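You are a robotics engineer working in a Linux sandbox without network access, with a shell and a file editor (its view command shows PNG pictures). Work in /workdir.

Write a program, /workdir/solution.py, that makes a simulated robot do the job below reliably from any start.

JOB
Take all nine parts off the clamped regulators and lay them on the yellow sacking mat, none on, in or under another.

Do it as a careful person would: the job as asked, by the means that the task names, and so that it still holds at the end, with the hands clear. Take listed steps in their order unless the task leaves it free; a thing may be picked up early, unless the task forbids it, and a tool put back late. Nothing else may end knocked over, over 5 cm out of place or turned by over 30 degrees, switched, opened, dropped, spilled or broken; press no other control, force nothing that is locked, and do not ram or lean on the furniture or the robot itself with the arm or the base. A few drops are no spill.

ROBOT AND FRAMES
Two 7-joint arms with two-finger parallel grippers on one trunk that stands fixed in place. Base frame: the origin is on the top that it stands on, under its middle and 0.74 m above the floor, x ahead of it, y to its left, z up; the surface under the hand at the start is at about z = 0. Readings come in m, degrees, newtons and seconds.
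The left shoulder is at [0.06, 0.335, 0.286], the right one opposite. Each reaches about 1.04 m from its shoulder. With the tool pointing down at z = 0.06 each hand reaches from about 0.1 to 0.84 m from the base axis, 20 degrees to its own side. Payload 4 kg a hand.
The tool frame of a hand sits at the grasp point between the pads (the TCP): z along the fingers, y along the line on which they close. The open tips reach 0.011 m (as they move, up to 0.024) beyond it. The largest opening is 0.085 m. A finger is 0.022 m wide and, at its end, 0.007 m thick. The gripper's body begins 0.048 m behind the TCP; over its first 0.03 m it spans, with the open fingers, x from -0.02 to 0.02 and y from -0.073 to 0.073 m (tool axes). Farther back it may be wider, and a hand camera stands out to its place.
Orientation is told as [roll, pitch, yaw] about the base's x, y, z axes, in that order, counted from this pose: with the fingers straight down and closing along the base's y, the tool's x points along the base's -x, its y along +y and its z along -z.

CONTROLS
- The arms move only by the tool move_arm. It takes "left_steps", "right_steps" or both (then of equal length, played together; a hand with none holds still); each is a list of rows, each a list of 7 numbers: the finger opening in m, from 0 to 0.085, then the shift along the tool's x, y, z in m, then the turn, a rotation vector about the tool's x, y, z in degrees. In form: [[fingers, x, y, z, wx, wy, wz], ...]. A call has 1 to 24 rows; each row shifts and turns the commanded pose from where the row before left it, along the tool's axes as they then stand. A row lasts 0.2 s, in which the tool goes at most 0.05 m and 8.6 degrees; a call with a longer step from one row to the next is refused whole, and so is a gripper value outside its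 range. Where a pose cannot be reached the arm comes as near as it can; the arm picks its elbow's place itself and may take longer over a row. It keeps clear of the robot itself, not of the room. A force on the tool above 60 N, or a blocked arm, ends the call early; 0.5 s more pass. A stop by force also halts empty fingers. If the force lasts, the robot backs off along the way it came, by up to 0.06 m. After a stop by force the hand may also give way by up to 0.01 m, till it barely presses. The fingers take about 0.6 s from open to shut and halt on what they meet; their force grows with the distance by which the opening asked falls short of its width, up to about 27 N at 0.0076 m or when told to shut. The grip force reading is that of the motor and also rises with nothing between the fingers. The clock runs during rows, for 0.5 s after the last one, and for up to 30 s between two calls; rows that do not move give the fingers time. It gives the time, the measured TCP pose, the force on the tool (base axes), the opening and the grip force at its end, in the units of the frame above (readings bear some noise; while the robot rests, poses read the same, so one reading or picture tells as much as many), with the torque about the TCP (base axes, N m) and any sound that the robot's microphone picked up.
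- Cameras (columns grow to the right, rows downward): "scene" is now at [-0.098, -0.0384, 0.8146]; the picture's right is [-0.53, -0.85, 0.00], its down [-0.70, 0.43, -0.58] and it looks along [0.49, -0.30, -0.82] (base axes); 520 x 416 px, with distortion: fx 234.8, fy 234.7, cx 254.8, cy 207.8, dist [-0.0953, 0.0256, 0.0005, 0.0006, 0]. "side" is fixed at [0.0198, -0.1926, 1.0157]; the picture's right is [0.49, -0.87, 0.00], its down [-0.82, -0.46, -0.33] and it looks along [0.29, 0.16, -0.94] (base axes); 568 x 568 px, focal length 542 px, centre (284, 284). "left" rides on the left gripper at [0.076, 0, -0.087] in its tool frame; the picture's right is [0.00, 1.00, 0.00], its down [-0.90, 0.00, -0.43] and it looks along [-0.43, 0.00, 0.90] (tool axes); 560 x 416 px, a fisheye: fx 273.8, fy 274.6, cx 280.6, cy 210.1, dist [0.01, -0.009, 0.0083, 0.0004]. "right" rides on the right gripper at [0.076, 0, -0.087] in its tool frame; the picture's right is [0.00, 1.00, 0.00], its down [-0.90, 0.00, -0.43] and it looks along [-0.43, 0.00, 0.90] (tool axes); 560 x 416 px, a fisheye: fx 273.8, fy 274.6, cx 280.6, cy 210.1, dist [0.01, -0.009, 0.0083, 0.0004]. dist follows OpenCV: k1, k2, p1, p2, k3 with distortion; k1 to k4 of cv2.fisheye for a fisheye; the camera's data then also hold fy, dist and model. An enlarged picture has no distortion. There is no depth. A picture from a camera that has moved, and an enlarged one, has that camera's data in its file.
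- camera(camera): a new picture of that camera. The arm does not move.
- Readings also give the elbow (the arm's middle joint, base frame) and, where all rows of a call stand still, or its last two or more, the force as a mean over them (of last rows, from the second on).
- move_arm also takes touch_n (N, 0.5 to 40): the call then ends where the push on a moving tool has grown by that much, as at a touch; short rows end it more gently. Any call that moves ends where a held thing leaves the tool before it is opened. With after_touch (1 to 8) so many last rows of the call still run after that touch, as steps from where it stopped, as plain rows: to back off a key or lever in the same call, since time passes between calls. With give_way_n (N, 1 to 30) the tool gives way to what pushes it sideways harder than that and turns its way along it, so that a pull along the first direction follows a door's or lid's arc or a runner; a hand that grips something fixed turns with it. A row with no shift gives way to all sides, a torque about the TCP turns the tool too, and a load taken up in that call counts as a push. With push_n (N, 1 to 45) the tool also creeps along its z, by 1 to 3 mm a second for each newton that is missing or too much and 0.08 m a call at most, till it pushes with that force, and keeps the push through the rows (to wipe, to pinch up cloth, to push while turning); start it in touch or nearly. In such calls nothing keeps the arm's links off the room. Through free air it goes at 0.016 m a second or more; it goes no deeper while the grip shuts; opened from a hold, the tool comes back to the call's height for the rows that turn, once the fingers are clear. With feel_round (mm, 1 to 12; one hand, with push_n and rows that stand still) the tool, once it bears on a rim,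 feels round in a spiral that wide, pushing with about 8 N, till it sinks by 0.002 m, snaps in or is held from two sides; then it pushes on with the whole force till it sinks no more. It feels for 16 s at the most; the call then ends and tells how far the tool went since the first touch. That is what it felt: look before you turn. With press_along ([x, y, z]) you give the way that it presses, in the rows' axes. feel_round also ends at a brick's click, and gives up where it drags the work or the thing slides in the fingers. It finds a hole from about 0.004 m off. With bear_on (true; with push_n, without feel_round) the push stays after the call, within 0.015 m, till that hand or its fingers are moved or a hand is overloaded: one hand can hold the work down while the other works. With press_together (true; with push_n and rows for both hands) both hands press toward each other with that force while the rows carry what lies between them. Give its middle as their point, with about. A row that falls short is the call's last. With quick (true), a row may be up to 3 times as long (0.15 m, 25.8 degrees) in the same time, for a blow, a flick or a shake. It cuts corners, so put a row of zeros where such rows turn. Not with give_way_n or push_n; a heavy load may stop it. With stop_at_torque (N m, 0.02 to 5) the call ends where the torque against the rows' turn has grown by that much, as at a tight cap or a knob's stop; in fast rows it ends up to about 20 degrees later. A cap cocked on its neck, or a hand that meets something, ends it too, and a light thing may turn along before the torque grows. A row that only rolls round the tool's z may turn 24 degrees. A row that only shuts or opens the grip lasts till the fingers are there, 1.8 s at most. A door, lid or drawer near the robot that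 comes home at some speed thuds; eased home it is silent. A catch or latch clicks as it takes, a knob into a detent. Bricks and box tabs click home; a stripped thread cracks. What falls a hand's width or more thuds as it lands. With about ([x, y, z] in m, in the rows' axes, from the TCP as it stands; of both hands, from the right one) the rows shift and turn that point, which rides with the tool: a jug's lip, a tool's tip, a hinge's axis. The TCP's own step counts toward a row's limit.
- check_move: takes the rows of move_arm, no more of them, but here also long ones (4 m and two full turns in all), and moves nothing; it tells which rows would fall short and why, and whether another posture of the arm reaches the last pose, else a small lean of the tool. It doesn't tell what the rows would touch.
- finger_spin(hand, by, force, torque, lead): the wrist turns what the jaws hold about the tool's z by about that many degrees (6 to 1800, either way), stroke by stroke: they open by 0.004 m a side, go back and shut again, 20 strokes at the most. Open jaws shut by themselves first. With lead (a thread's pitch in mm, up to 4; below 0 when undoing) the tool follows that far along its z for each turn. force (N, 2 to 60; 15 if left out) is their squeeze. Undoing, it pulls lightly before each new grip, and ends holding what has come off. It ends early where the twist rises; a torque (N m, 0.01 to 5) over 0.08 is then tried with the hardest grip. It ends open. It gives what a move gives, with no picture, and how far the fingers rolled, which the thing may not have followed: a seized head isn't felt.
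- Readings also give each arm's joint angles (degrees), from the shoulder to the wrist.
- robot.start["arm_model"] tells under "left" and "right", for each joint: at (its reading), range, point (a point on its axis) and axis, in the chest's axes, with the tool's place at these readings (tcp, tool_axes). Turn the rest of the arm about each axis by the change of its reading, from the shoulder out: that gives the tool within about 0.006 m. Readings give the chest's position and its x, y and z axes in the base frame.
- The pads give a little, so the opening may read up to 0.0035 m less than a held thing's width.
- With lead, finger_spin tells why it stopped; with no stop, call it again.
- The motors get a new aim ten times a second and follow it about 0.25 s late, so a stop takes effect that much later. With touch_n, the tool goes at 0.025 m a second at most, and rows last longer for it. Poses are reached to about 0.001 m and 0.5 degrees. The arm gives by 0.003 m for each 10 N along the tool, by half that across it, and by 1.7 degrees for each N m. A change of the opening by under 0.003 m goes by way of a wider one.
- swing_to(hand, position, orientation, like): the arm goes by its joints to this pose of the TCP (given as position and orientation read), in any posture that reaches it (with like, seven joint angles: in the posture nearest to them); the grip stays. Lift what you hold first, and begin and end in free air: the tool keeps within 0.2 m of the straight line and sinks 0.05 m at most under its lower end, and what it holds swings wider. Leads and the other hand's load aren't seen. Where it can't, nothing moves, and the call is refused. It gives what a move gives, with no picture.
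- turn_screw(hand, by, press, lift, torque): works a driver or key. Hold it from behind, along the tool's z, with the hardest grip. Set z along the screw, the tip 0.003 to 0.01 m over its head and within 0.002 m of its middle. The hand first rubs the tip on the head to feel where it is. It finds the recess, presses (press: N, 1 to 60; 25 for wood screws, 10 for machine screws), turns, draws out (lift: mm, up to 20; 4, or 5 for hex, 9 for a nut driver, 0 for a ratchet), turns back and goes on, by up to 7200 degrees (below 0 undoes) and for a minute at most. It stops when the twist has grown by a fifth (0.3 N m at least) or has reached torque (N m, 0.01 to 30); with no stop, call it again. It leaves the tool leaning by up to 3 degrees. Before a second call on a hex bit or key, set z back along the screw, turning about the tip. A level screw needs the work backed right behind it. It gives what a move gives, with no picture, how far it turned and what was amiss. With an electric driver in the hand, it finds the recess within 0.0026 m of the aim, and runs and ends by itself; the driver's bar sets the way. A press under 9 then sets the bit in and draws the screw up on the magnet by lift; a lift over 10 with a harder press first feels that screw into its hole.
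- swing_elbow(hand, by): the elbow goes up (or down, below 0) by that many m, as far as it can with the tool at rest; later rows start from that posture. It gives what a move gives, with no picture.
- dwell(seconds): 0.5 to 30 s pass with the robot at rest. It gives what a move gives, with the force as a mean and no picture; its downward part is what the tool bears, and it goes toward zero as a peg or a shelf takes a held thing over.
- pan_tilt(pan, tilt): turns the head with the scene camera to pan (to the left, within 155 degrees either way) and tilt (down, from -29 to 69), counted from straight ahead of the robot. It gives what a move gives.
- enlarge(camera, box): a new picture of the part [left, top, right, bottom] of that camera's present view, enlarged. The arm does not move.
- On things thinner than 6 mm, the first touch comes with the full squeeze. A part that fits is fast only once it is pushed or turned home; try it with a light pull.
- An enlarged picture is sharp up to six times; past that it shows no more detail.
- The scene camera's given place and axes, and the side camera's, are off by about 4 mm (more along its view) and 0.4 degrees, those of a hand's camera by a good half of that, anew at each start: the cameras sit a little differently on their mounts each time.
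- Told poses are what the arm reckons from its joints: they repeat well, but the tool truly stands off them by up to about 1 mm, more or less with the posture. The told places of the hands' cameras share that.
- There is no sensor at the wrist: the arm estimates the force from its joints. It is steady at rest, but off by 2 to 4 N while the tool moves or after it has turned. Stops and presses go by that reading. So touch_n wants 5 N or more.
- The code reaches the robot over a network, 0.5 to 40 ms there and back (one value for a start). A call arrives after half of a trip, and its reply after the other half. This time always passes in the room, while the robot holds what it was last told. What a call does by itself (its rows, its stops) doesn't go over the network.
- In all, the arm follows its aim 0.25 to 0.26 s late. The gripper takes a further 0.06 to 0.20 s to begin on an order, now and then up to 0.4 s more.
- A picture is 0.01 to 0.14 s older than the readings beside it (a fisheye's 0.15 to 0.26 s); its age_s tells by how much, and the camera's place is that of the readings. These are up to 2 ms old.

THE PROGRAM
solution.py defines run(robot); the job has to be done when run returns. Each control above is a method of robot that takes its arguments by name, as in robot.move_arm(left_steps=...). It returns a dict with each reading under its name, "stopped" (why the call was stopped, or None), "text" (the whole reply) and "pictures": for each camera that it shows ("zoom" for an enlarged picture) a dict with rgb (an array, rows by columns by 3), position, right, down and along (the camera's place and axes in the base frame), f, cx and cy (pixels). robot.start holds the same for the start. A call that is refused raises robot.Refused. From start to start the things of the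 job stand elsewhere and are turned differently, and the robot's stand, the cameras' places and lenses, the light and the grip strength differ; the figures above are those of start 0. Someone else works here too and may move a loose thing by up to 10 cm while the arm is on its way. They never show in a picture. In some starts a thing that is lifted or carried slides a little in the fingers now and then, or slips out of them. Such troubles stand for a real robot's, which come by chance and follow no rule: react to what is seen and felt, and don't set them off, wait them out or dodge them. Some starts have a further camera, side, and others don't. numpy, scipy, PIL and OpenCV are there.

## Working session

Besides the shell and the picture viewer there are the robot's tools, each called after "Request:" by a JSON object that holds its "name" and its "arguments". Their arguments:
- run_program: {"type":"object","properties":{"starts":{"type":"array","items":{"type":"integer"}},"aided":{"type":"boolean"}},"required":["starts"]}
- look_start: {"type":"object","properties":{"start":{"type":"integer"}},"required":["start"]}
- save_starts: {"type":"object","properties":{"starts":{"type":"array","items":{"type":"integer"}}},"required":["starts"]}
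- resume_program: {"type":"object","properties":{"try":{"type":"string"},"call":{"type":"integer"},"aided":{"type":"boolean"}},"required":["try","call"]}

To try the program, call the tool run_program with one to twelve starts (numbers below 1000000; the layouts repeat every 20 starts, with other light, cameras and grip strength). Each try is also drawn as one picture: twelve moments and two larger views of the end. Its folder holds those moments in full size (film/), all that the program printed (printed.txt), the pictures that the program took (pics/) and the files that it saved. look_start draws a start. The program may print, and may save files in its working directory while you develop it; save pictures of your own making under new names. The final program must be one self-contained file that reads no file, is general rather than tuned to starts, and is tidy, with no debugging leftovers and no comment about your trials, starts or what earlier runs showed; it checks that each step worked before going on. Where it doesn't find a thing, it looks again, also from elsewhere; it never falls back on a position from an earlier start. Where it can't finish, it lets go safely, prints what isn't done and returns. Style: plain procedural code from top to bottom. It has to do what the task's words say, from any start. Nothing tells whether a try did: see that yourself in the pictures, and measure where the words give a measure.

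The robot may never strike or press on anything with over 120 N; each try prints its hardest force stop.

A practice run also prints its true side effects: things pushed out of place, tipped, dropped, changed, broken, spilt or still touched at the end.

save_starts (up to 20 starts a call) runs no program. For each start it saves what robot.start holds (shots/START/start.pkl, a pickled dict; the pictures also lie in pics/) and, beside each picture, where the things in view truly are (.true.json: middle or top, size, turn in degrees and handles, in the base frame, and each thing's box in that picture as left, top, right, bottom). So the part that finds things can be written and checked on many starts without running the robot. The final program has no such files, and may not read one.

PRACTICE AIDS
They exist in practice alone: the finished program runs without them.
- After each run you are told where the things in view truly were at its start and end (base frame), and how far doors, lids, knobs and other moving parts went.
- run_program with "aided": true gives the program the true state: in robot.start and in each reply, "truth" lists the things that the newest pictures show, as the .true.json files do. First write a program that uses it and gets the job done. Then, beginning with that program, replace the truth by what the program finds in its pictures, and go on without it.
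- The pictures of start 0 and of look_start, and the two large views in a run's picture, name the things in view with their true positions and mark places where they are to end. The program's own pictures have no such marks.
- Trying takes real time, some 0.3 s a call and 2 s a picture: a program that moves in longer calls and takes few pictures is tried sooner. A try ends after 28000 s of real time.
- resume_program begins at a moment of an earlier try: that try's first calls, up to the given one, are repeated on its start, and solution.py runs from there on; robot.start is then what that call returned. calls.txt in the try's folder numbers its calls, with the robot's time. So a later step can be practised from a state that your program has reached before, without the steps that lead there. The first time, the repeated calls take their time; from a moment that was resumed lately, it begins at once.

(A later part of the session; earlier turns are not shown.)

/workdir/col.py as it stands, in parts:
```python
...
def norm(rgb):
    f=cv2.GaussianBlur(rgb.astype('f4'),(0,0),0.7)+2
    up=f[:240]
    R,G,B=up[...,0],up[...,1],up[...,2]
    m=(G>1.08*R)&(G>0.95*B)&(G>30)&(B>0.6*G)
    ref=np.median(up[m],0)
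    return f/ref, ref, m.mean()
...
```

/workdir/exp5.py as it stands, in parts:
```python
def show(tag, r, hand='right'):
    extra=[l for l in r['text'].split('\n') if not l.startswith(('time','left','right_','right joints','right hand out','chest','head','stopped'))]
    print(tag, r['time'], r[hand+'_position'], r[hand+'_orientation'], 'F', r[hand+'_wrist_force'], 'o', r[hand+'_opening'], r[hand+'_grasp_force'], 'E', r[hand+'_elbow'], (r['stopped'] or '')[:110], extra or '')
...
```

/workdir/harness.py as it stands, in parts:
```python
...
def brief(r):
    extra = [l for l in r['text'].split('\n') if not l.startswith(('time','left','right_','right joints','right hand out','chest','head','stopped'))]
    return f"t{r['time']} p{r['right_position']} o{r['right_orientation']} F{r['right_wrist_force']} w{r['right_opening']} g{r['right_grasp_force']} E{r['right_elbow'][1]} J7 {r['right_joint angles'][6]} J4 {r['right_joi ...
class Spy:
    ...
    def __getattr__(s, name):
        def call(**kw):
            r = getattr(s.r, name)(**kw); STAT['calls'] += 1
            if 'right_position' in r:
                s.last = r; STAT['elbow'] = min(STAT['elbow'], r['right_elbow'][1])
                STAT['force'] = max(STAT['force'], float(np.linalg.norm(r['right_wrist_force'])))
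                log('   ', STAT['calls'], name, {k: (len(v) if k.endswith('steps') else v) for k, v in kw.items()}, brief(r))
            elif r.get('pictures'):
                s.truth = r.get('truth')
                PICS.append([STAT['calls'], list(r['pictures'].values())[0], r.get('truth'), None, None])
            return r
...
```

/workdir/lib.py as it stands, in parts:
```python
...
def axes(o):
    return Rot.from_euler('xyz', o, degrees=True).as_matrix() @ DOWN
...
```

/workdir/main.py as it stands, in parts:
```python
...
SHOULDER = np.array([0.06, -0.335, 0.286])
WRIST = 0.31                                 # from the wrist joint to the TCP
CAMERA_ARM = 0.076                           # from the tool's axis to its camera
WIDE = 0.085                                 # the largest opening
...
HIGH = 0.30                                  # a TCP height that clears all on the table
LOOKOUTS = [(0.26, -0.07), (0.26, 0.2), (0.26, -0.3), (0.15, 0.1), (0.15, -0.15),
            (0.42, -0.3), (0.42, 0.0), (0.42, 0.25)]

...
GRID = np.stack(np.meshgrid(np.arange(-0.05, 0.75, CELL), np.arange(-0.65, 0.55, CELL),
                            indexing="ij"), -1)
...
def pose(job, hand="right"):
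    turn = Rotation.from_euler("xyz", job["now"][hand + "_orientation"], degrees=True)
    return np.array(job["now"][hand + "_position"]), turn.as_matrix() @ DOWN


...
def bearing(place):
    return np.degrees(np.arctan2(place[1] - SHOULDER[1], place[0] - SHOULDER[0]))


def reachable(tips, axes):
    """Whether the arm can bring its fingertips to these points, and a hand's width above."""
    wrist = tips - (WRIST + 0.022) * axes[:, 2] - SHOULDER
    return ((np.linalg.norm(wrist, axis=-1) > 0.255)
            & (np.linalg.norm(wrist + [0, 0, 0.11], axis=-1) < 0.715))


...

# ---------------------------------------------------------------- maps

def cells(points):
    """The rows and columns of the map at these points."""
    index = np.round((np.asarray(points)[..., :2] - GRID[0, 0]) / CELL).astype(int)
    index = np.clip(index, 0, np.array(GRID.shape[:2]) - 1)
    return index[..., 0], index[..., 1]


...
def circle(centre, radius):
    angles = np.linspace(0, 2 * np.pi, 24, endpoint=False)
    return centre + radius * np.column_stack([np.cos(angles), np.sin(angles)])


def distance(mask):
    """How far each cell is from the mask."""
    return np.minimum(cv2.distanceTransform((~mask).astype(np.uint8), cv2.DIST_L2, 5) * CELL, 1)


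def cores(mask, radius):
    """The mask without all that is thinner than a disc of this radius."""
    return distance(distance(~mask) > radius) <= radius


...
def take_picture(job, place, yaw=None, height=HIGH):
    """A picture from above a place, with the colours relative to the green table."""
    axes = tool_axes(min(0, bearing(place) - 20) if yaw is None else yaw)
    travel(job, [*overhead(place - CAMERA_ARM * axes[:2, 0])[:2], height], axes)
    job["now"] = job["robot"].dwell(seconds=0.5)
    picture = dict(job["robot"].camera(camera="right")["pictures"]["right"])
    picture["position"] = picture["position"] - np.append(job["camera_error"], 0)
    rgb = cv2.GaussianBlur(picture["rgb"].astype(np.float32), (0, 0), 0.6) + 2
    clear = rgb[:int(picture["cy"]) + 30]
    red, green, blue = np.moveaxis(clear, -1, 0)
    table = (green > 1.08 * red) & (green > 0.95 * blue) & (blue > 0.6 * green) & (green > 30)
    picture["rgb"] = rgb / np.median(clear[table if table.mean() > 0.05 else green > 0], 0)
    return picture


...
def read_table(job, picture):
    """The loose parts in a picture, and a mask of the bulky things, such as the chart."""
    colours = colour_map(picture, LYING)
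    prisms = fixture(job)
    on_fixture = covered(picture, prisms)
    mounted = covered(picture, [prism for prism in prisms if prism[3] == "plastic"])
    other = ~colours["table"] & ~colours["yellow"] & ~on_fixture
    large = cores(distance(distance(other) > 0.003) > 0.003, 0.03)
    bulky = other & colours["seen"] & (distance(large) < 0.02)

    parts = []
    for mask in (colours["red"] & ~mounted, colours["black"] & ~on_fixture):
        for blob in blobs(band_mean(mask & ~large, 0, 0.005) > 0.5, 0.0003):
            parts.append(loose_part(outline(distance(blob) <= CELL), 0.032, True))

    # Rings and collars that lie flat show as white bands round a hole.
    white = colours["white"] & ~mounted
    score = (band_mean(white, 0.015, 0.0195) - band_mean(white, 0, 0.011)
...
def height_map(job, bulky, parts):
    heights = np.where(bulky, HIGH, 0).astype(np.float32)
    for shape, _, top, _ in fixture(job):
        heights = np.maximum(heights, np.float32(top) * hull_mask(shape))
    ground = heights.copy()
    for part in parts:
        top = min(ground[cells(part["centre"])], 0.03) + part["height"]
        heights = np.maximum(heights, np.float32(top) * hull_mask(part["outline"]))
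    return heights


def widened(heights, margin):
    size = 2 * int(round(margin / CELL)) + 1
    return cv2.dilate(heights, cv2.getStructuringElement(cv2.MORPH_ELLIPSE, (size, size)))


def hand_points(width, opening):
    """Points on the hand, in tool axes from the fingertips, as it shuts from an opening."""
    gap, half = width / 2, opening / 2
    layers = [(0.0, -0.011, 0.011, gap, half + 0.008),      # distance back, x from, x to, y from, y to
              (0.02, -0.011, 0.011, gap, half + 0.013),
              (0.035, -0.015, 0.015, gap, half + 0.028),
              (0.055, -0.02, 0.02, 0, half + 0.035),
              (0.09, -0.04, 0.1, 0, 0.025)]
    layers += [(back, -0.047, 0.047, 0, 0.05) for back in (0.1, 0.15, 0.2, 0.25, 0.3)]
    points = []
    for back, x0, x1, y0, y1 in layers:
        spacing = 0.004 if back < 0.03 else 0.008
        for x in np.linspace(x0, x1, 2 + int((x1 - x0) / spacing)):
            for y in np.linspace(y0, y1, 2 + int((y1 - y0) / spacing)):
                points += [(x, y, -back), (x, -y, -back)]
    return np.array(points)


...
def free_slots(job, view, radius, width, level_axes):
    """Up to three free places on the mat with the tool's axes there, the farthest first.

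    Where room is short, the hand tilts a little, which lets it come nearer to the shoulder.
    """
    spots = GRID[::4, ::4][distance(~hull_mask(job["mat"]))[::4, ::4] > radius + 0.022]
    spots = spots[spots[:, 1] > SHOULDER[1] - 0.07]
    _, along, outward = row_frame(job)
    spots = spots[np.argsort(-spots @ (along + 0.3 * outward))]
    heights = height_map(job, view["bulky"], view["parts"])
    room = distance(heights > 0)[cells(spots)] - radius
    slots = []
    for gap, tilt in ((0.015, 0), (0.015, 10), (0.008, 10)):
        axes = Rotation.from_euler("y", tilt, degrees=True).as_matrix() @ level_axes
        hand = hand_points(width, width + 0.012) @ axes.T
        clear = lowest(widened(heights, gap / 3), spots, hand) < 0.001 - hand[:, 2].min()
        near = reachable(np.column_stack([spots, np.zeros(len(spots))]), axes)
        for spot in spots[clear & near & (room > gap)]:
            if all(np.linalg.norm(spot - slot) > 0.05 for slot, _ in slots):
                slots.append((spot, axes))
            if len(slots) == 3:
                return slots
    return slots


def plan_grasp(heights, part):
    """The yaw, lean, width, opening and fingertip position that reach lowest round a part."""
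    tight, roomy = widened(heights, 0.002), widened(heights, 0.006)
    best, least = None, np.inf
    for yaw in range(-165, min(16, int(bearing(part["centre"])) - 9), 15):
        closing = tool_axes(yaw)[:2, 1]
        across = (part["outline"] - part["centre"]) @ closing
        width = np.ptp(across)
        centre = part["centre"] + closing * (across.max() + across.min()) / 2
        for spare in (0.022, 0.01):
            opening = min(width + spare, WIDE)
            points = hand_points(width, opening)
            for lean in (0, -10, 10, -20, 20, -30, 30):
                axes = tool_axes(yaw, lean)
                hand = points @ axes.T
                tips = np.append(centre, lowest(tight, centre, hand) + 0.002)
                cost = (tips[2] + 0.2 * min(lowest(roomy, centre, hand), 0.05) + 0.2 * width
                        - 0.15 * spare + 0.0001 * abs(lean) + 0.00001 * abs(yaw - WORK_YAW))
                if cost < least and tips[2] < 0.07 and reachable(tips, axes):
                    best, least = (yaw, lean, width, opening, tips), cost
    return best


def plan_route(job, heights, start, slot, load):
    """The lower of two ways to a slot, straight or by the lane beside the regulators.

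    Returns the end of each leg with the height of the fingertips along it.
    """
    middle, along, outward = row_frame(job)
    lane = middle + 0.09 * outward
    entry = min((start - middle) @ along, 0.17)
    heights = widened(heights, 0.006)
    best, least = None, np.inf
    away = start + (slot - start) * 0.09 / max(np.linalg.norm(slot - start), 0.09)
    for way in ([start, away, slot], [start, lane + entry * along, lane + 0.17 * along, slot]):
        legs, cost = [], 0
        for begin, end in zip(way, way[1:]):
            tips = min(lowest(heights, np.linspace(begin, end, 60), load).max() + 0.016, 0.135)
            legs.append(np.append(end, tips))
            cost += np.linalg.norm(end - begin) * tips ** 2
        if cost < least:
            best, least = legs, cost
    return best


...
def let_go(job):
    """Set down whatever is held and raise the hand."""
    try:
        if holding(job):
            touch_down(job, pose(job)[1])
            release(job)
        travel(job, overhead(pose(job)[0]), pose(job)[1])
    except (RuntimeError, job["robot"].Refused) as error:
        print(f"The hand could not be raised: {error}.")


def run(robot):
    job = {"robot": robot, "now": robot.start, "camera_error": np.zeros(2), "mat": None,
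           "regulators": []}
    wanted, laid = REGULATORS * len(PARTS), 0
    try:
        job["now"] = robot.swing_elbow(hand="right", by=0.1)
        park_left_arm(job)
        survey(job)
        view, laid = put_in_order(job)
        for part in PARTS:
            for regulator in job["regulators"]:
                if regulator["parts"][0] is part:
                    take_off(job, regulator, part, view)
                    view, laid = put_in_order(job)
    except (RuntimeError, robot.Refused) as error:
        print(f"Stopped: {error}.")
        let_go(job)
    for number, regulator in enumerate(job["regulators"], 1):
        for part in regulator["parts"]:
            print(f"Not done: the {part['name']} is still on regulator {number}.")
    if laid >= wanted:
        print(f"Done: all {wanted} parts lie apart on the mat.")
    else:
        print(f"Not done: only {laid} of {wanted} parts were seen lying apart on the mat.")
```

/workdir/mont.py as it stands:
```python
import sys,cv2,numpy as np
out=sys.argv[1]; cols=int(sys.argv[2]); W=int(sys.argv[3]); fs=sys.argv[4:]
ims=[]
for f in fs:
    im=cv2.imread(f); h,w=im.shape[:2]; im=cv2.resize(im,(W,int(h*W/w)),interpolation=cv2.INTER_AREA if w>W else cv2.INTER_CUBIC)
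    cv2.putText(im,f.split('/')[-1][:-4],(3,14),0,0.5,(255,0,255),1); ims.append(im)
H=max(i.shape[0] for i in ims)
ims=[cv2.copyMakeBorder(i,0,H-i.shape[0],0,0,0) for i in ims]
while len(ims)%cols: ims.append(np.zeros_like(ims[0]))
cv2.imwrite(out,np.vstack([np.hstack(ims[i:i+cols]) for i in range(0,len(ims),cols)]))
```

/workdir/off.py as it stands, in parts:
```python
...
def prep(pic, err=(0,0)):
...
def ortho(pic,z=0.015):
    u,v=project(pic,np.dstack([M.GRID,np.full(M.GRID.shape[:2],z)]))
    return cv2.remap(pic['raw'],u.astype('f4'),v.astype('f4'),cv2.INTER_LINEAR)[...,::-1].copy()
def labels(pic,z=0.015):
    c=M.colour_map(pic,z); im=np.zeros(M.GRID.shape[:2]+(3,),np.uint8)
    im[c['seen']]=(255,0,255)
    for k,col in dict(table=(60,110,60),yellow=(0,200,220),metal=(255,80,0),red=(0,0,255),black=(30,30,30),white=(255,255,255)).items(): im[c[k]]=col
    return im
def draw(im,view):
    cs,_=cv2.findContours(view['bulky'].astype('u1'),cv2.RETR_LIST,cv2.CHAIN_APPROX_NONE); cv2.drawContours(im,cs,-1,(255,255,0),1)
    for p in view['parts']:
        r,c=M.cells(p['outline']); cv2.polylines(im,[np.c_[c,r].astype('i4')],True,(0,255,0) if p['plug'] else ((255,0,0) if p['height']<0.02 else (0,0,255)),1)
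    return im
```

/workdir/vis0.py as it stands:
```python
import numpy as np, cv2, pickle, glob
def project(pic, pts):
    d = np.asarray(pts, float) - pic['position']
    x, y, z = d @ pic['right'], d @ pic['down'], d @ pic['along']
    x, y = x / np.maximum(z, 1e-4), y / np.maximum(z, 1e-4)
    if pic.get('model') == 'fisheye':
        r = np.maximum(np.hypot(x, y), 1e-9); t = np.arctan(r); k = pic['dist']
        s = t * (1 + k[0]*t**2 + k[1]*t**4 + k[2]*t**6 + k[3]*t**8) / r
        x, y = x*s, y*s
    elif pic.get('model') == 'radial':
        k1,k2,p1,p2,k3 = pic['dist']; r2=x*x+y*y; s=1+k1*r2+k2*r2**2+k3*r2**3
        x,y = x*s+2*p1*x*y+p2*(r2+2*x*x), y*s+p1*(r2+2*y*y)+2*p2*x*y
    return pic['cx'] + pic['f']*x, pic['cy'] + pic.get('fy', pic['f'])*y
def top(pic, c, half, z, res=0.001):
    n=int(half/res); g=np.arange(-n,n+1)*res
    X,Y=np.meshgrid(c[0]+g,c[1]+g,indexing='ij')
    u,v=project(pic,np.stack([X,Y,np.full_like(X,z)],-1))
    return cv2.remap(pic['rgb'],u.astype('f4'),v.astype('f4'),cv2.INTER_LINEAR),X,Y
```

View /workdir/tmp/a.png

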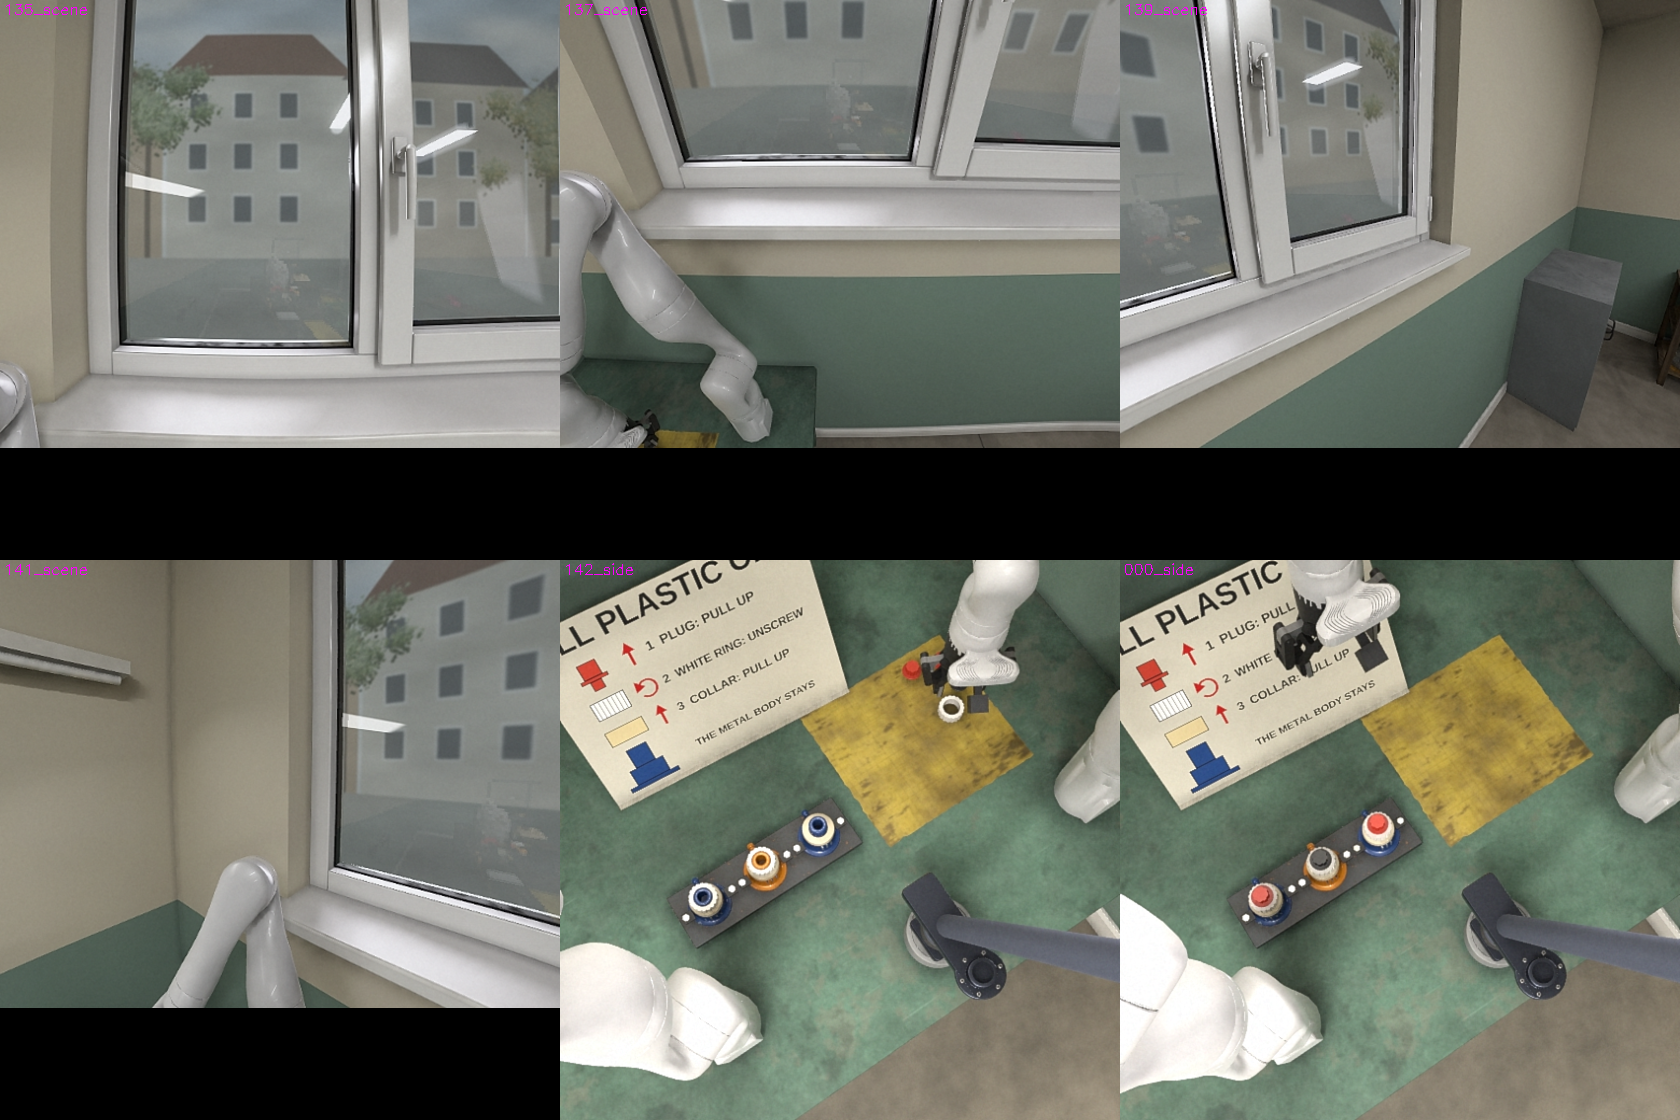

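```bash
cd /workdir; cat > t4.py <<'E'
import json,numpy as np,cv2,re,glob
def ray(f,u,v):
    j=json.load(open(f)); 
    K=np.array([[j['f'],0,j['cx']],[0,j.get('fy',j['f']),j['cy']],[0,0,1]])
    p=cv2.undistortPoints(np.array([[[u,v]]],float),K,np.array(j.get('dist',[0]*5),float))[0,0]
    return np.array(j['position']),p[0]*np.array(j['right'])+p[1]*np.array(j['down'])+np.array(j['along'])
s=520/560
f='runs/009_start4/pics/137_scene.json'
def on(f,u,v,ax,val):
    o,d=ray(f,u,v); return (o+d*(val-o[ax])/d[ax]).round(3)
w=on(f,(812-560)*s,366*s,2,0); print('table corner at wall',w, on(f,(640-560)*s,361*s,2,0))
print('green top',on(f,(860-560)*s,275*s,1,w[1]))
print('sill underside/wall',on(f,(860-560)*s,240*s,1,w[1]))
for y in (0,0.03,0.05,0.07): print('sill front top',y,on(f,(860-560)*s,227*s,1,w[1]+y),'bottom',on(f,(860-560)*s,240*s,1,w[1]+y), 'end',on('runs/009_start4/pics/141_scene.json',278*s,(915-560)*s,1,w[1]+y))
S=np.array([0.06,-0.335,0.286])
def swivel(p,ey):
    W=np.array(p)+[0,0,0.31]-S; d=np.linalg.norm(W); u=W/d
    a=(0.421**2-0.314**2+d*d)/(2*d); r=np.sqrt(max(0.421**2-a*a,1e-6))
    up=np.array([0,0,1])-u*u[2]; up/=np.linalg.norm(up); out=np.cross(u,up)
    ph=np.radians(np.arange(-80,80,0.5)); y=S[1]+a*u[1]+r*(np.cos(ph)*up[1]+np.sin(ph)*out[1])
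    return np.degrees(ph[np.argmin(abs(y-ey))]),d
for l in open('runs/008_start4/log.txt').read().split('\n')[28:]:
    m=re.match(r'\s+(\d+) (\w+) (\{.*?\}) t\S+ p(\[.*?\]) o(\[.*?\]).* E(\S+) J7 (\S+) J4 (\S+)',l)
    if m and int(m[1])<66:
        p=eval(m[4]); sw,d=swivel(p,float(m[6])); print(m[1],m[2][:5],list(eval(m[3]).values())[0],np.round(p,2).tolist(),round(eval(m[5])[2]),'E',m[6],'sw',sw,'J7',m[7],'J4',m[8])
E
python t4.py; grep -h "leant" runs/00[2-8]*/printed.txt runs/00[7-8]*/log.txt | cut -c1-250 | head
```

```text
table corner at wall [-0.087 -0.497  0.   ] [ 0.492 -0.494  0.   ]
green top [-0.217 -0.497  0.419]
sill underside/wall [-0.211 -0.497  0.519]
sill front top 0 [-0.209 -0.497  0.551] bottom [-0.211 -0.497  0.519] end [ 0.247 -0.497  0.545]
sill front top 0.03 [-0.205 -0.467  0.572] bottom [-0.207 -0.467  0.543] end [ 0.223 -0.467  0.569]
sill front top 0.05 [-0.203 -0.447  0.586] bottom [-0.205 -0.447  0.558] end [ 0.206 -0.447  0.585]
sill front top 0.07 [-0.201 -0.427  0.601] bottom [-0.202 -0.427  0.574] end [ 0.19  -0.427  0.602]
31 dwell 0.5 [0.31, -0.13, 0.3] 0 E -0.3131 sw -1.0 J7 143.5 J4 105.1
33 move_ 6 [0.23, 0.07, 0.3] -30 E -0.2062 sw 74.0 J7 87.0 J4 87.4
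34 move_ 4 [0.23, 0.07, 0.15] -30 E -0.1461 sw -7.0 J7 90.9 J4 103.4
35 move_ 10 [0.23, 0.07, 0.11] -30 E -0.12 sw -7.0 J7 91.9 J4 106.3
36 move_ 1 [0.23, 0.07, 0.11] -30 E -0.1221 sw -6.5 J7 92.0 J4 106.6
37 move_ 5 [0.23, 0.07, 0.12] -30 E -0.1269 sw -6.000000000000001 J7 91.7 J4 106.1
38 move_ 2 [0.23, 0.07, 0.14] -30 E -0.1369 sw -6.5 J7 91.7 J4 104.8
39 move_ 4 [0.26, -0.02, 0.14] -30 E -0.1819 sw -6.000000000000001 J7 102.8 J4 115.2
40 move_ 7 [0.26, -0.02, 0.06] -30 E -0.1289 sw -5.5 J7 105.9 J4 119.7
41 move_ 6 [0.32, -0.14, 0.06] -30 E -0.1988 sw -4.0 J7 124.9 J4 129.7
42 move_ 6 [0.37, -0.27, 0.06] -30 E -0.2801 sw -2.5 J7 147.3 J4 130.0
43 move_ 13 [0.37, -0.27, 0.04] -30 E -0.2809 sw -2.0 J7 147.7 J4 130.7
44 move_ 1 [0.37, -0.27, 0.04] -30 E -0.2809 sw -2.0 J7 147.6 J4 130.6
45 move_ 3 [0.37, -0.27, 0.14] -30 E -0.3021 sw -1.5000000000000002 J7 142.8 J4 124.6
46 move_ 4 [0.37, -0.27, 0.3] -30 E -0.331 sw 0.0 J7 139.8 J4 106.1
47 move_ 4 [0.32, -0.13, 0.3] 0 E -0.32 sw 1.0 J7 142.0 J4 103.7
48 dwell 0.5 [0.32, -0.13, 0.3] 0 E -0.32 sw 1.0 J7 142.0 J4 103.7
50 move_ 4 [0.27, 0.02, 0.3] -15 E -0.252 sw 4.0 J7 103.9 J4 90.7
51 move_ 4 [0.23, 0.16, 0.3] -30 E -0.1369 sw 59.00000000000001 J7 75.3 J4 66.9
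52 move_ 4 [0.23, 0.17, 0.15] -30 E -0.1022 sw 7.499999999999999 J7 73.9 J4 83.9
53 move_ 9 [0.23, 0.16, 0.11] -30 E -0.083 sw 6.000000000000001 J7 73.8 J4 87.2
54 move_ 1 [0.23, 0.16, 0.11] -30 E -0.083 sw 6.000000000000001 J7 73.8 J4 87.1
55 move_ 5 [0.23, 0.16, 0.12] -30 E -0.0871 sw 6.5 J7 73.8 J4 86.8
56 move_ 2 [0.23, 0.16, 0.14] -30 E -0.0949 sw 6.000000000000001 J7 73.9 J4 85.5
57 move_ 4 [0.32, 0.16, 0.14] -30 E -0.092 sw 6.000000000000001 J7 82.7 J4 76.4
58 move_ 7 [0.32, 0.16, 0.06] -30 E -0.063 sw 5.0 J7 82.3 J4 80.7
59 move_ 7 [0.32, -0.0, 0.06] -30 E -0.1581 sw 5.0 J7 90.8 J4 111.4
60 move_ 6 [0.32, -0.15, 0.06] -30 E -0.243 sw 5.5 J7 102.6 J4 129.8
61 move_ 5 [0.32, -0.27, 0.06] -30 E -0.3221 sw 5.5 J7 121.3 J4 138.2
62 move_ 13 [0.32, -0.27, 0.04] -30 E -0.3121 sw 4.5 J7 119.6 J4 138.9
63 move_ 1 [0.32, -0.27, 0.04] -30 E -0.3121 sw 4.5 J7 119.5 J4 138.9
64 move_ 3 [0.32, -0.27, 0.14] -30 E -0.343 sw 5.0 J7 129.3 J4 131.5
65 move_ 4 [0.32, -0.27, 0.3] -30 E -0.3309 sw -2.0 J7 139.6 J4 111.5
      ["right joints allow a turn about the tool's z of: [360.0, -100.0]", 'the right upper arm leant on something, up to 37 N', 'stops so far: 1', 'stopped in row 7 (right hand): the arm was blocked; the commanded pose is now the measured one']
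      ['right hand out of reach, approached as far as the arm can: row 2 (row 2: joint 4 at its end (1 is at the shoulder); short by 0.013 m and 0.0 degrees)', "right joints allow a turn about the tool's z of: [360.0, -100.0]", 'the right upper arm l
      ["right joints allow a turn about the tool's z of: [320.0, -70.0]", 'the right upper arm leant on something, up to 56 N', 'hardest press of base, trunk or arm so far: 63 N', 'stops so far: 3', 'stopped in row 9 (right hand): the arm was blocked
      ["right joints allow a turn about the tool's z of: [320.0, -70.0]", 'the right upper arm leant on something, up to 18 N', 'hardest press of base, trunk or arm so far: 63 N', 'stops so far: 3']
      ["right joints allow a turn about the tool's z of: [340.0, -90.0]", 'the right upper arm leant on something, up to 40 N', 'hardest press of base, trunk or arm so far: 63 N', 'stops so far: 4', 'stopped in row 1 (right hand): the arm was blocked
    107 move_arm {'right_steps': 3} t243.6 p[0.2888, -0.2318, 0.0998] o[-0.1, -0.6, -29.4] F[1.2, -0.9, 1.2] w0.0524 g0.0 E-0.3688 J7 91.9 J4 137.7 stopped in row 3 (right hand): the arm was blocked (upper arm on something outside); the commanded pos
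    108 move_arm {'right_steps': 2} t245.2 p[0.2873, -0.2179, 0.0995] o[-0.1, -0.3, -28.9] F[-0.2, 0.7, 4.1] w0.0524 g0.0 E-0.362 J7 89.7 J4 136.9 stopped in row 2 (right hand): the arm was blocked (upper arm on something outside); the commanded pose
```

```bash
cd /workdir; sed -i 's/int(m\[1\])<66/88<int(m[1])<108/; /^print(.*/d; /^for y in/d; s/; print(.table corner.*//' t4.py; python t4.py | cut -c1-110; python mont.py tmp/a.png 3 520 runs/008_start16/film/00_*.png runs/008_start16/film/11_*.png runs/008_start0/film/02_*.png; python - <<'E'
import pickle
for i in range(20):
    s=pickle.load(open(f'/workdir/shots/{i}/start.pkl','rb')); print(i,s['left_position'][:2],s['left_elbow'],s['left_joint angles'],'R',s['right_elbow'][1],s['right_joint angles'][6])
E
```

```text
89 dwell 0.5 [0.32, -0.13, 0.3] 0 E -0.344 sw 7.499999999999999 J7 135.6 J4 102.7
91 move_ 6 [0.23, 0.07, 0.3] -30 E -0.2341 sw 54.5 J7 72.4 J4 86.0
92 move_ 5 [0.23, 0.07, 0.13] -30 E -0.171 sw 15.5 J7 64.8 J4 103.9
93 move_ 9 [0.23, 0.07, 0.09] -30 E -0.146 sw 15.5 J7 62.1 J4 106.7
94 move_ 1 [0.23, 0.07, 0.09] -30 E -0.146 sw 14.999999999999998 J7 62.2 J4 106.7
95 finge right [0.22, 0.07, 0.09] 100 E -0.1781 sw 44.0 J7 163.5 J4 106.1
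96 finge right [0.23, 0.07, 0.1] 100 E -0.183 sw 67.5 J7 163.4 J4 106.0
97 move_ 4 [0.23, 0.07, 0.1] 100 E -0.1861 sw 47.5 J7 164.0 J4 105.6
98 move_ 17 [0.23, 0.07, 0.11] -30 E -0.1689 sw 21.5 J7 57.8 J4 105.1
99 move_ 1 [0.23, 0.07, 0.12] -30 E -0.1737 sw 21.0 J7 58.3 J4 104.6
100 move_ 4 [0.32, 0.07, 0.12] -30 E -0.1861 sw 23.5 J7 69.1 J4 96.0
101 move_ 7 [0.32, 0.07, 0.04] -30 E -0.1491 sw 22.0 J7 64.4 J4 99.9
102 move_ 3 [0.32, -0.01, 0.04] -30 E -0.193 sw 20.5 J7 65.7 J4 111.8
103 move_ 5 [0.3, -0.12, 0.04] -30 E -0.2559 sw 17.0 J7 69.1 J4 128.8
104 move_ 5 [0.29, -0.23, 0.04] -30 E -0.3201 sw 13.0 J7 77.1 J4 141.7
105 move_ 8 [0.29, -0.23, 0.03] -30 E -0.2952 sw 9.5 J7 72.7 J4 142.4
106 move_ 1 [0.29, -0.23, 0.03] -30 E -0.301 sw 10.5 J7 73.8 J4 142.0
107 move_ 3 [0.29, -0.23, 0.1] -29 E -0.3688 sw 17.0 J7 91.9 J4 137.7
0 [0.4338, 0.1524] [0.185, 0.3331, 0.6881] [1.6, 17.8, -32.3, 87.5, 9.6, 77.5, 145.3] R -0.4961 143.8
1 [0.3968, 0.2322] [0.187, 0.4659, 0.6629] [-43.3, 27.1, -90.6, 89.4, 27.1, 90.8, 133.1] R -0.298 137.6
2 [0.3363, 0.1681] [0.0698, 0.333, 0.707] [17.8, 1.3, -12.6, 93.3, 0.3, 85.4, 149.5] R -0.3232 141.8
3 [0.5273, 0.4408] [0.2891, 0.2399, 0.6271] [23.7, 34.9, 65.6, 81.2, -31.6, 83.8, -138.7] R -0.304 138.5
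4 [0.3532, 0.4713] [0.0702, 0.3381, 0.706] [-14.3, 1.4, 12.1, 94.7, -0.3, 83.8, -153.6] R -0.2149 132.4
5 [0.374, 0.2683] [0.2021, 0.5321, 0.627] [122.9, -36.8, 71.7, 104.3, 34.7, 89.0, 124.0] R -0.274 135.8
6 [0.4489, 0.3062] [0.2191, 0.517, 0.6281] [-46.9, 36.5, -83.6, 95.9, 36.7, 81.5, 138.4] R -0.3069 138.7
7 [0.3547, 0.2928] [0.0589, 0.398, 0.701] [81.3, -10.0, 63.7, 96.9, 9.0, 87.7, 161.5] R -0.256 137.3
8 [0.4846, 0.246] [0.218, 0.404, 0.6692] [-22.6, 25.1, -51.2, 84.6, 19.7, 79.6, 150.5] R -0.3861 144.8
9 [0.5219, 0.3883] [0.2431, 0.247, 0.655] [26.8, 27.8, 55.9, 79.8, -23.0, 84.2, -151.8] R -0.3028 137.6
10 [0.4743, 0.2642] [0.2629, 0.4969, 0.6151] [-36.9, 39.5, -86.9, 83.9, 39.6, 92.7, 133.2] R -0.3119 139.6
11 [0.4773, 0.391] [0.174, 0.3121, 0.69] [12.2, 15.5, 28.3, 80.9, -7.2, 85.4, -164.2] R -0.2951 137.0
12 [0.3889, 0.2445] [0.104, 0.363, 0.7031] [-28.6, 8.1, -48.9, 96.4, 6.2, 78.3, 158.9] R -0.2458 135.5
13 [0.4861, 0.5248] [0.238, 0.333, 0.6669] [1.4, 24.5, 41.7, 76.1, -16.1, 85.2, -140.9] R -0.224 133.1
14 [0.4715, 0.2704] [0.219, 0.458, 0.654] [-36.1, 29.8, -73.1, 82.5, 28.4, 88.2, 144.5] R -0.2982 138.2
15 [0.4696, 0.273] [0.212, 0.4529, 0.6589] [-36.1, 28.4, -71.9, 80.9, 26.9, 89.7, 146.3] R -0.3019 138.2
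16 [0.3643, 0.092] [0.1331, 0.3018, 0.6989] [25.2, 10.9, -15.8, 86.6, 3.0, 82.8, 139.1] R -0.4749 134.1
17 [0.5093, 0.3647] [0.217, 0.2759, 0.6721] [21.3, 22.7, 38.3, 85.5, -14.3, 76.7, -161.8] R -0.303 138.0
18 [0.4394, 0.3203] [0.2061, 0.528, 0.6281] [-51.0, 36.6, -86.7, 97.1, 36.9, 82.3, 139.3] R -0.3099 139.4
19 [0.4994, 0.4442] [0.247, 0.2628, 0.6571] [22.1, 27.3, 58.2, 84.0, -23.2, 81.5, -143.2] R -0.2579 135.0
```

View /workdir/tmp/a.png

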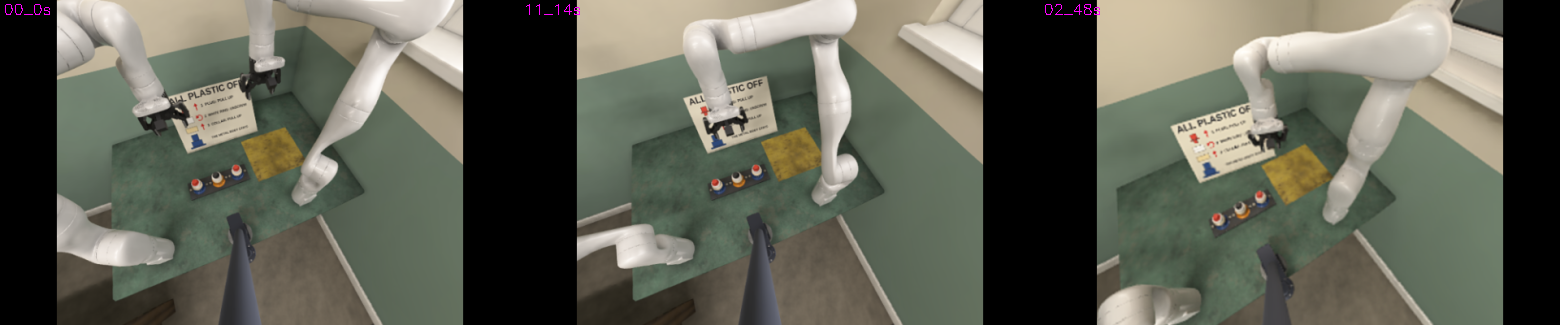

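```bash
cd /workdir; cat > solution.py <<'E'
def run(robot):
    r=robot.start
    print([l for l in r['text'].split('\n') if not l.startswith(('left','chest','head'))])
E
```

```text
(no output)
```

Request:
{"name": "resume_program", "arguments": {"try": "008_start16", "call": 10}}

```text
start 16: the program ran to its end; ended at 14 s after 0 calls; force stops 0; side effects: none; picture: runs/010_start16/film.png
truly, at the start (base frame, m): yellow sacking mat top [0.335, -0.31, 0.0], turned -90.0 degrees; cream neck collar middle [0.275, 0.113, 0.053], turned -90.0 degrees; cream neck collar middle [0.275, 0.015, 0.053], turned -90.0 degrees; cream neck collar middle [0.275, -0.083, 0.053], turned -90.0 degrees; white lock ring middle [0.275, 0.113, 0.069], turned -90.0 degrees; white lock ring middle [0.275, 0.015, 0.069], turned -90.0 degrees; white lock ring middle [0.275, -0.083, 0.069], turned -90.0 degrees; red dust plug middle [0.275, 0.113, 0.083], turned -90.0 degrees; black dust plug middle [0.275, 0.015, 0.083], turned -90.0 degrees; red dust plug middle [0.275, -0.083, 0.083], turned -90.0 degrees; clamped regulators middle [0.275, 0.015, 0.04], turned -90.0 degrees; stripping chart middle [0.596, -0.078, 0.132], turned -90.0 degrees
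truly, at the end (base frame, m): yellow sacking mat top [0.335, -0.31, 0.0], turned -90.0 degrees; cream neck collar middle [0.275, 0.113, 0.053], turned -90.0 degrees; cream neck collar middle [0.275, 0.015, 0.053], turned -90.0 degrees; cream neck collar middle [0.275, -0.083, 0.053], turned -90.0 degrees; white lock ring middle [0.275, 0.113, 0.069], turned -90.0 degrees; white lock ring middle [0.275, 0.015, 0.069], turned -90.0 degrees; white lock ring middle [0.275, -0.083, 0.069], turned -90.0 degrees; red dust plug middle [0.275, 0.113, 0.083], turned -90.0 degrees; black dust plug middle [0.275, 0.015, 0.083], turned -90.0 degrees; red dust plug middle [0.275, -0.083, 0.083], turned -90.0 degrees; clamped regulators middle [0.275, 0.015, 0.04], turned -90.0 degrees; stripping chart middle [0.596, -0.078, 0.132], turned -90.0 degrees
['time: 13.6', 'right_position: [0.3413, -0.0241, 0.2997]', 'right_orientation: [0.4, -0.1, -0.2]', 'right_wrist_force: [-1.2, -0.1, 1.2]', 'right_moment: [-0.08, -0.27, 0.08]', 'right_opening: 0.0852', 'right_grasp_force: 0.1', 'right_joint angles: [175.2, -37.9, 92.8, 91.6, 37.9, 86.6, 95.9]', 'right_elbow: [0.313, -0.3389, 0.6219]', 'right hand out of reach, approached as far as the arm can: row 2 (row 2: joint 1 at its end (1 is at the shoulder); short by 0.011 m and 0.0 degrees)', "right joints allow a turn about the tool's z of: [270.0, -80.0]"]
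```

```bash
cd /workdir; python - <<'E'
s=open('main.py').read()
def rep(a,b):
    global s
    assert s.count(a)==1,(s.count(a),a)
    s=s.replace(a,b)
old=s[s.index("def reachable("):s.index("# ---------------------------------------------------------------- maps")]
new='''def outer_limit(job):
    """The least y for the wrist: room for the arm is only certain as far out as the mat."""
    return SHOULDER[1] if job["mat"] is None else job["mat"][:, 1].min() - 0.03


def reachable(job, tips, axes):
    """Whether the arm can bring its fingertips to these points, and a hand's width above."""
    wrist = tips - (WRIST + 0.022) * axes[:, 2]
    return ((np.linalg.norm(wrist - SHOULDER, axis=-1) > 0.255)
            & (np.linalg.norm(wrist + [0, 0, 0.11] - SHOULDER, axis=-1) < 0.715)
            & (wrist[..., 1] > outer_limit(job)))


def wrist_bearing(job):
    here, facing = pose(job)
    return bearing(here - WRIST * facing[:, 2])


def raise_elbow(job):
    """Bring an elbow that has swung outward, toward the wall, back over the arm."""
    angle = np.radians(wrist_bearing(job))
    outward = np.array([np.sin(angle), -np.cos(angle), 0])
    if (job["now"]["right_elbow"] - SHOULDER) @ outward > 0.02:
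        job["now"] = job["robot"].swing_elbow(hand="right", by=0.1)


def unwind_shoulder(job):
    """In free air, turn the first joint back to where the arm points if it has wound away."""
    angle, now = wrist_bearing(job), job["now"]
    if abs(now["right_joint angles"][0] - angle) > 45:
        last = min(180 - angle + now["right_orientation"][2], 170)
        job["now"] = job["robot"].swing_to(
            hand="right", position=now["right_position"], orientation=now["right_orientation"],
            like=[float(joint) for joint in (angle, 10, 0, 95, 0, 75, last)])


def move(job, position, axes, opening, step=0.04, hand="right", **options):
    """Go straight to a pose. True if the hand got there."""
    here, facing = pose(job, hand)
    shift = np.asarray(position) - here
    length = np.linalg.norm(shift)
    turn = Rotation.from_matrix(facing.T @ axes).as_rotvec()
    count = 1 + int(max(length / step, np.degrees(np.linalg.norm(turn)) / 8))
    rows = []
    for _ in range(count):
        row = [opening, *(facing.T @ shift / count), *np.degrees(turn / count)]
        rows.append([float(value) for value in row])
        facing = facing @ Rotation.from_rotvec(turn / count).as_matrix()
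    for stage in np.array_split(rows, 1 + int(max(length / 0.25, (count - 1) / 24))):
        if hand == "right" and length > 0.05 and not options:
            raise_elbow(job)
        job["now"] = job["robot"].move_arm(**{hand + "_steps": stage.tolist()}, **options)
        if job["now"]["stopped"]:
            return False
    return np.linalg.norm(pose(job, hand)[0] - position) < 0.006


def set_fingers(job, opening):
    job["now"] = job["robot"].move_arm(right_steps=[[float(opening), 0, 0, 0, 0, 0, 0]])


def overhead(job, place, axes):
    """The TCP position high above a place, or as near to it as the arm stands with ease."""
    behind = WRIST * axes[:2, 2]
    out = np.array([place[0] - behind[0], max(place[1] - behind[1], outer_limit(job))])
    out -= SHOULDER[:2]
    span = np.linalg.norm(out)
    return np.append(SHOULDER[:2] + out * np.clip(span, 0.31, 0.6) / span + behind, HIGH)


def travel(job, position, axes, opening=WIDE):
    """Take the empty hand up, over everything on the table, and down to a pose."""
    here, facing = pose(job)
    as_it_is = min(job["now"]["right_opening"], WIDE)
    legs = [([*here[:2], max(here[2], 0.14)], facing, as_it_is),
            (overhead(job, here, facing), facing, opening),
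            (overhead(job, position, axes), axes, opening),
            (position, axes, opening)]
    for goal, goal_axes, fingers in legs:
        for attempt in range(3):
            here, facing = pose(job)
            if np.linalg.norm(here - goal) < 0.005 and np.abs(facing - goal_axes).max() < 0.04:
                break
            if attempt == 2:
                raise RuntimeError(f"the hand did not get to {np.round(goal, 3)}")
            move(job, goal, goal_axes, fingers)
            if job["now"]["stopped"] and "left the tool" not in job["now"]["stopped"]:
                raise RuntimeError(f"the arm met something on its way to {np.round(goal, 3)}")
            if pose(job)[0][2] > HIGH - 0.01:
                unwind_shoulder(job)


def park_left_arm(job):
    """Lift the left hand and turn the whole arm outward about its shoulder."""
    here, facing = pose(job, "left")
    out = here[:2] - SHOULDER[:2] * [1, -1]
    turn = Rotation.from_euler("z", np.radians(40) - np.arctan2(out[1], out[0])).as_matrix()
    height = max(here[2], HIGH + 0.03)
    parked = np.array([*(here[:2] - out), height]) + turn @ np.append(out, 0)
    if not (move(job, [*here[:2], height], facing, WIDE, hand="left")
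            and move(job, parked, turn @ facing, WIDE, hand="left")):
        print("The left arm did not get all the way to its resting place.")


'''
s=s.replace(old,new)
rep("[*overhead(place - CAMERA_ARM * axes[:2, 0])[:2], height]","[*overhead(job, place - CAMERA_ARM * axes[:2, 0], axes)[:2], height]")
rep("near = reachable(np.column_stack","near = reachable(job, np.column_stack")
rep("and reachable(tips, axes)","and reachable(job, tips, axes)")
rep("travel(job, overhead(pose(job)[0]), pose(job)[1])","travel(job, overhead(job, *pose(job)), pose(job)[1])")
rep('''        job["now"] = robot.swing_elbow(hand="right", by=0.1)
''','')
rep('''(0.42, -0.3), (0.42, 0.0), (0.42, 0.25)]''','''(0.36, -0.3), (0.36, 0.0), (0.36, 0.25)]''')
rep('''    heights = np.where(bulky, HIGH, 0).astype(np.float32)
''','''    beyond = GRID[..., 1] < outer_limit(job) - 0.13
    heights = np.where(bulky | beyond, HIGH, 0).astype(np.float32)
''')
rep('''    layers += [(back, -0.047, 0.047, 0, 0.05) for back in (0.1, 0.15, 0.2, 0.25, 0.3)]
    points = []
''','''    points = [(x, y, -back) for back in (0.1, 0.15, 0.2, 0.25, 0.3) for x, y in circle(0, 0.048)]
''')
rep('''    bulky = other & colours["seen"] & (distance(large) < 0.02)
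''','''    bulky = cores(other, 0.002) & colours["seen"] & (distance(large) < 0.02)
''')
rep('''    heights = widened(heights, 0.006)
    best''','''    heights = widened(heights, 0.003)
    best''')
open('main.py','w').write(s)
h=open('harness.py').read()
h=h.replace("'right hand out',","").replace('''E{r['right_elbow'][1]} J7 {r['right_joint angles'][6]} J4 {r['right_joint angles'][3]}''','''E{r['right_elbow'][1]} J{[round(j) for j in r['right_joint angles']]}''')
h=h.replace("if 'right_position' in r:\n","if 'leant' in r['text'] or 'out of reach' in r['text']: STAT['warn'] = STAT.get('warn', 0) + 1\n            if name.startswith('swing'): STAT[name] = STAT.get(name, 0) + 1\n            if 'right_position' in r:\n")
h=h.replace("(len(v) if k.endswith('steps') else v) for k, v in kw.items()","(len(v) if k.endswith('steps') else v) for k, v in kw.items() if k not in ('like','position','orientation','hand')")
open('harness.py','w').write(h)
E
cat > show.py <<'E'
# show.py run call... : ortho + labels of the pictures taken at these calls ("-1" = last)
from off import *
d=sys.argv[1]; P=pickle.load(open(f'runs/{d}/pics.pkl','rb')); ims=[]
box=None
args=sys.argv[2:]
if args and args[0].startswith('@'): box=[float(v) for v in args[0][1:].split(',')]; args=args[1:]
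for c in args:
    c=int(c); e=P[c] if c<0 else min(P,key=lambda e:abs(e[0]-c))
    pic=prep(e[1]); pic['position']=e[3]; job={'regulators':e[4][0],'mat':e[4][1]}
    view=M.read_table(job,pic)
    print(e[0],[(p['centre'].round(3).tolist(),round(p['radius'],3),p['plug'],p['height']) for p in view['parts']])
    a,b=draw(ortho(pic),view),draw(labels(pic),view)
    if box:
        r,cc=M.cells(np.array(box[:2])); h=int(box[2]*1000); sl=np.s_[max(r-h,0):r+h,max(cc-h,0):cc+h]
        ims.append(cv2.resize(np.vstack([a[sl],b[sl]]),(400,800),interpolation=cv2.INTER_CUBIC))
    else: ims.append(np.hstack([a[130:630,150:1000],b[130:630,150:1000]]))
cv2.imwrite('tmp/a.png',np.hstack(ims) if box else np.vstack(ims))
E
python show.py 008_start5 186
```

```text
189 [([0.316, -0.314], 0.017, True, 0.032), ([0.414, -0.319], 0.019, True, 0.032), ([0.363, -0.318], 0.015, True, 0.032), ([0.285, -0.226], 0.024, False, 0.017), ([0.342, -0.254], 0.021, False, 0.017), ([0.355, -0.191], 0.024, False, 0.017), ([0.399, -0.266], 0.021, False, 0.017), ([0.418, -0.207], 0.021, False, 0.017)]
```

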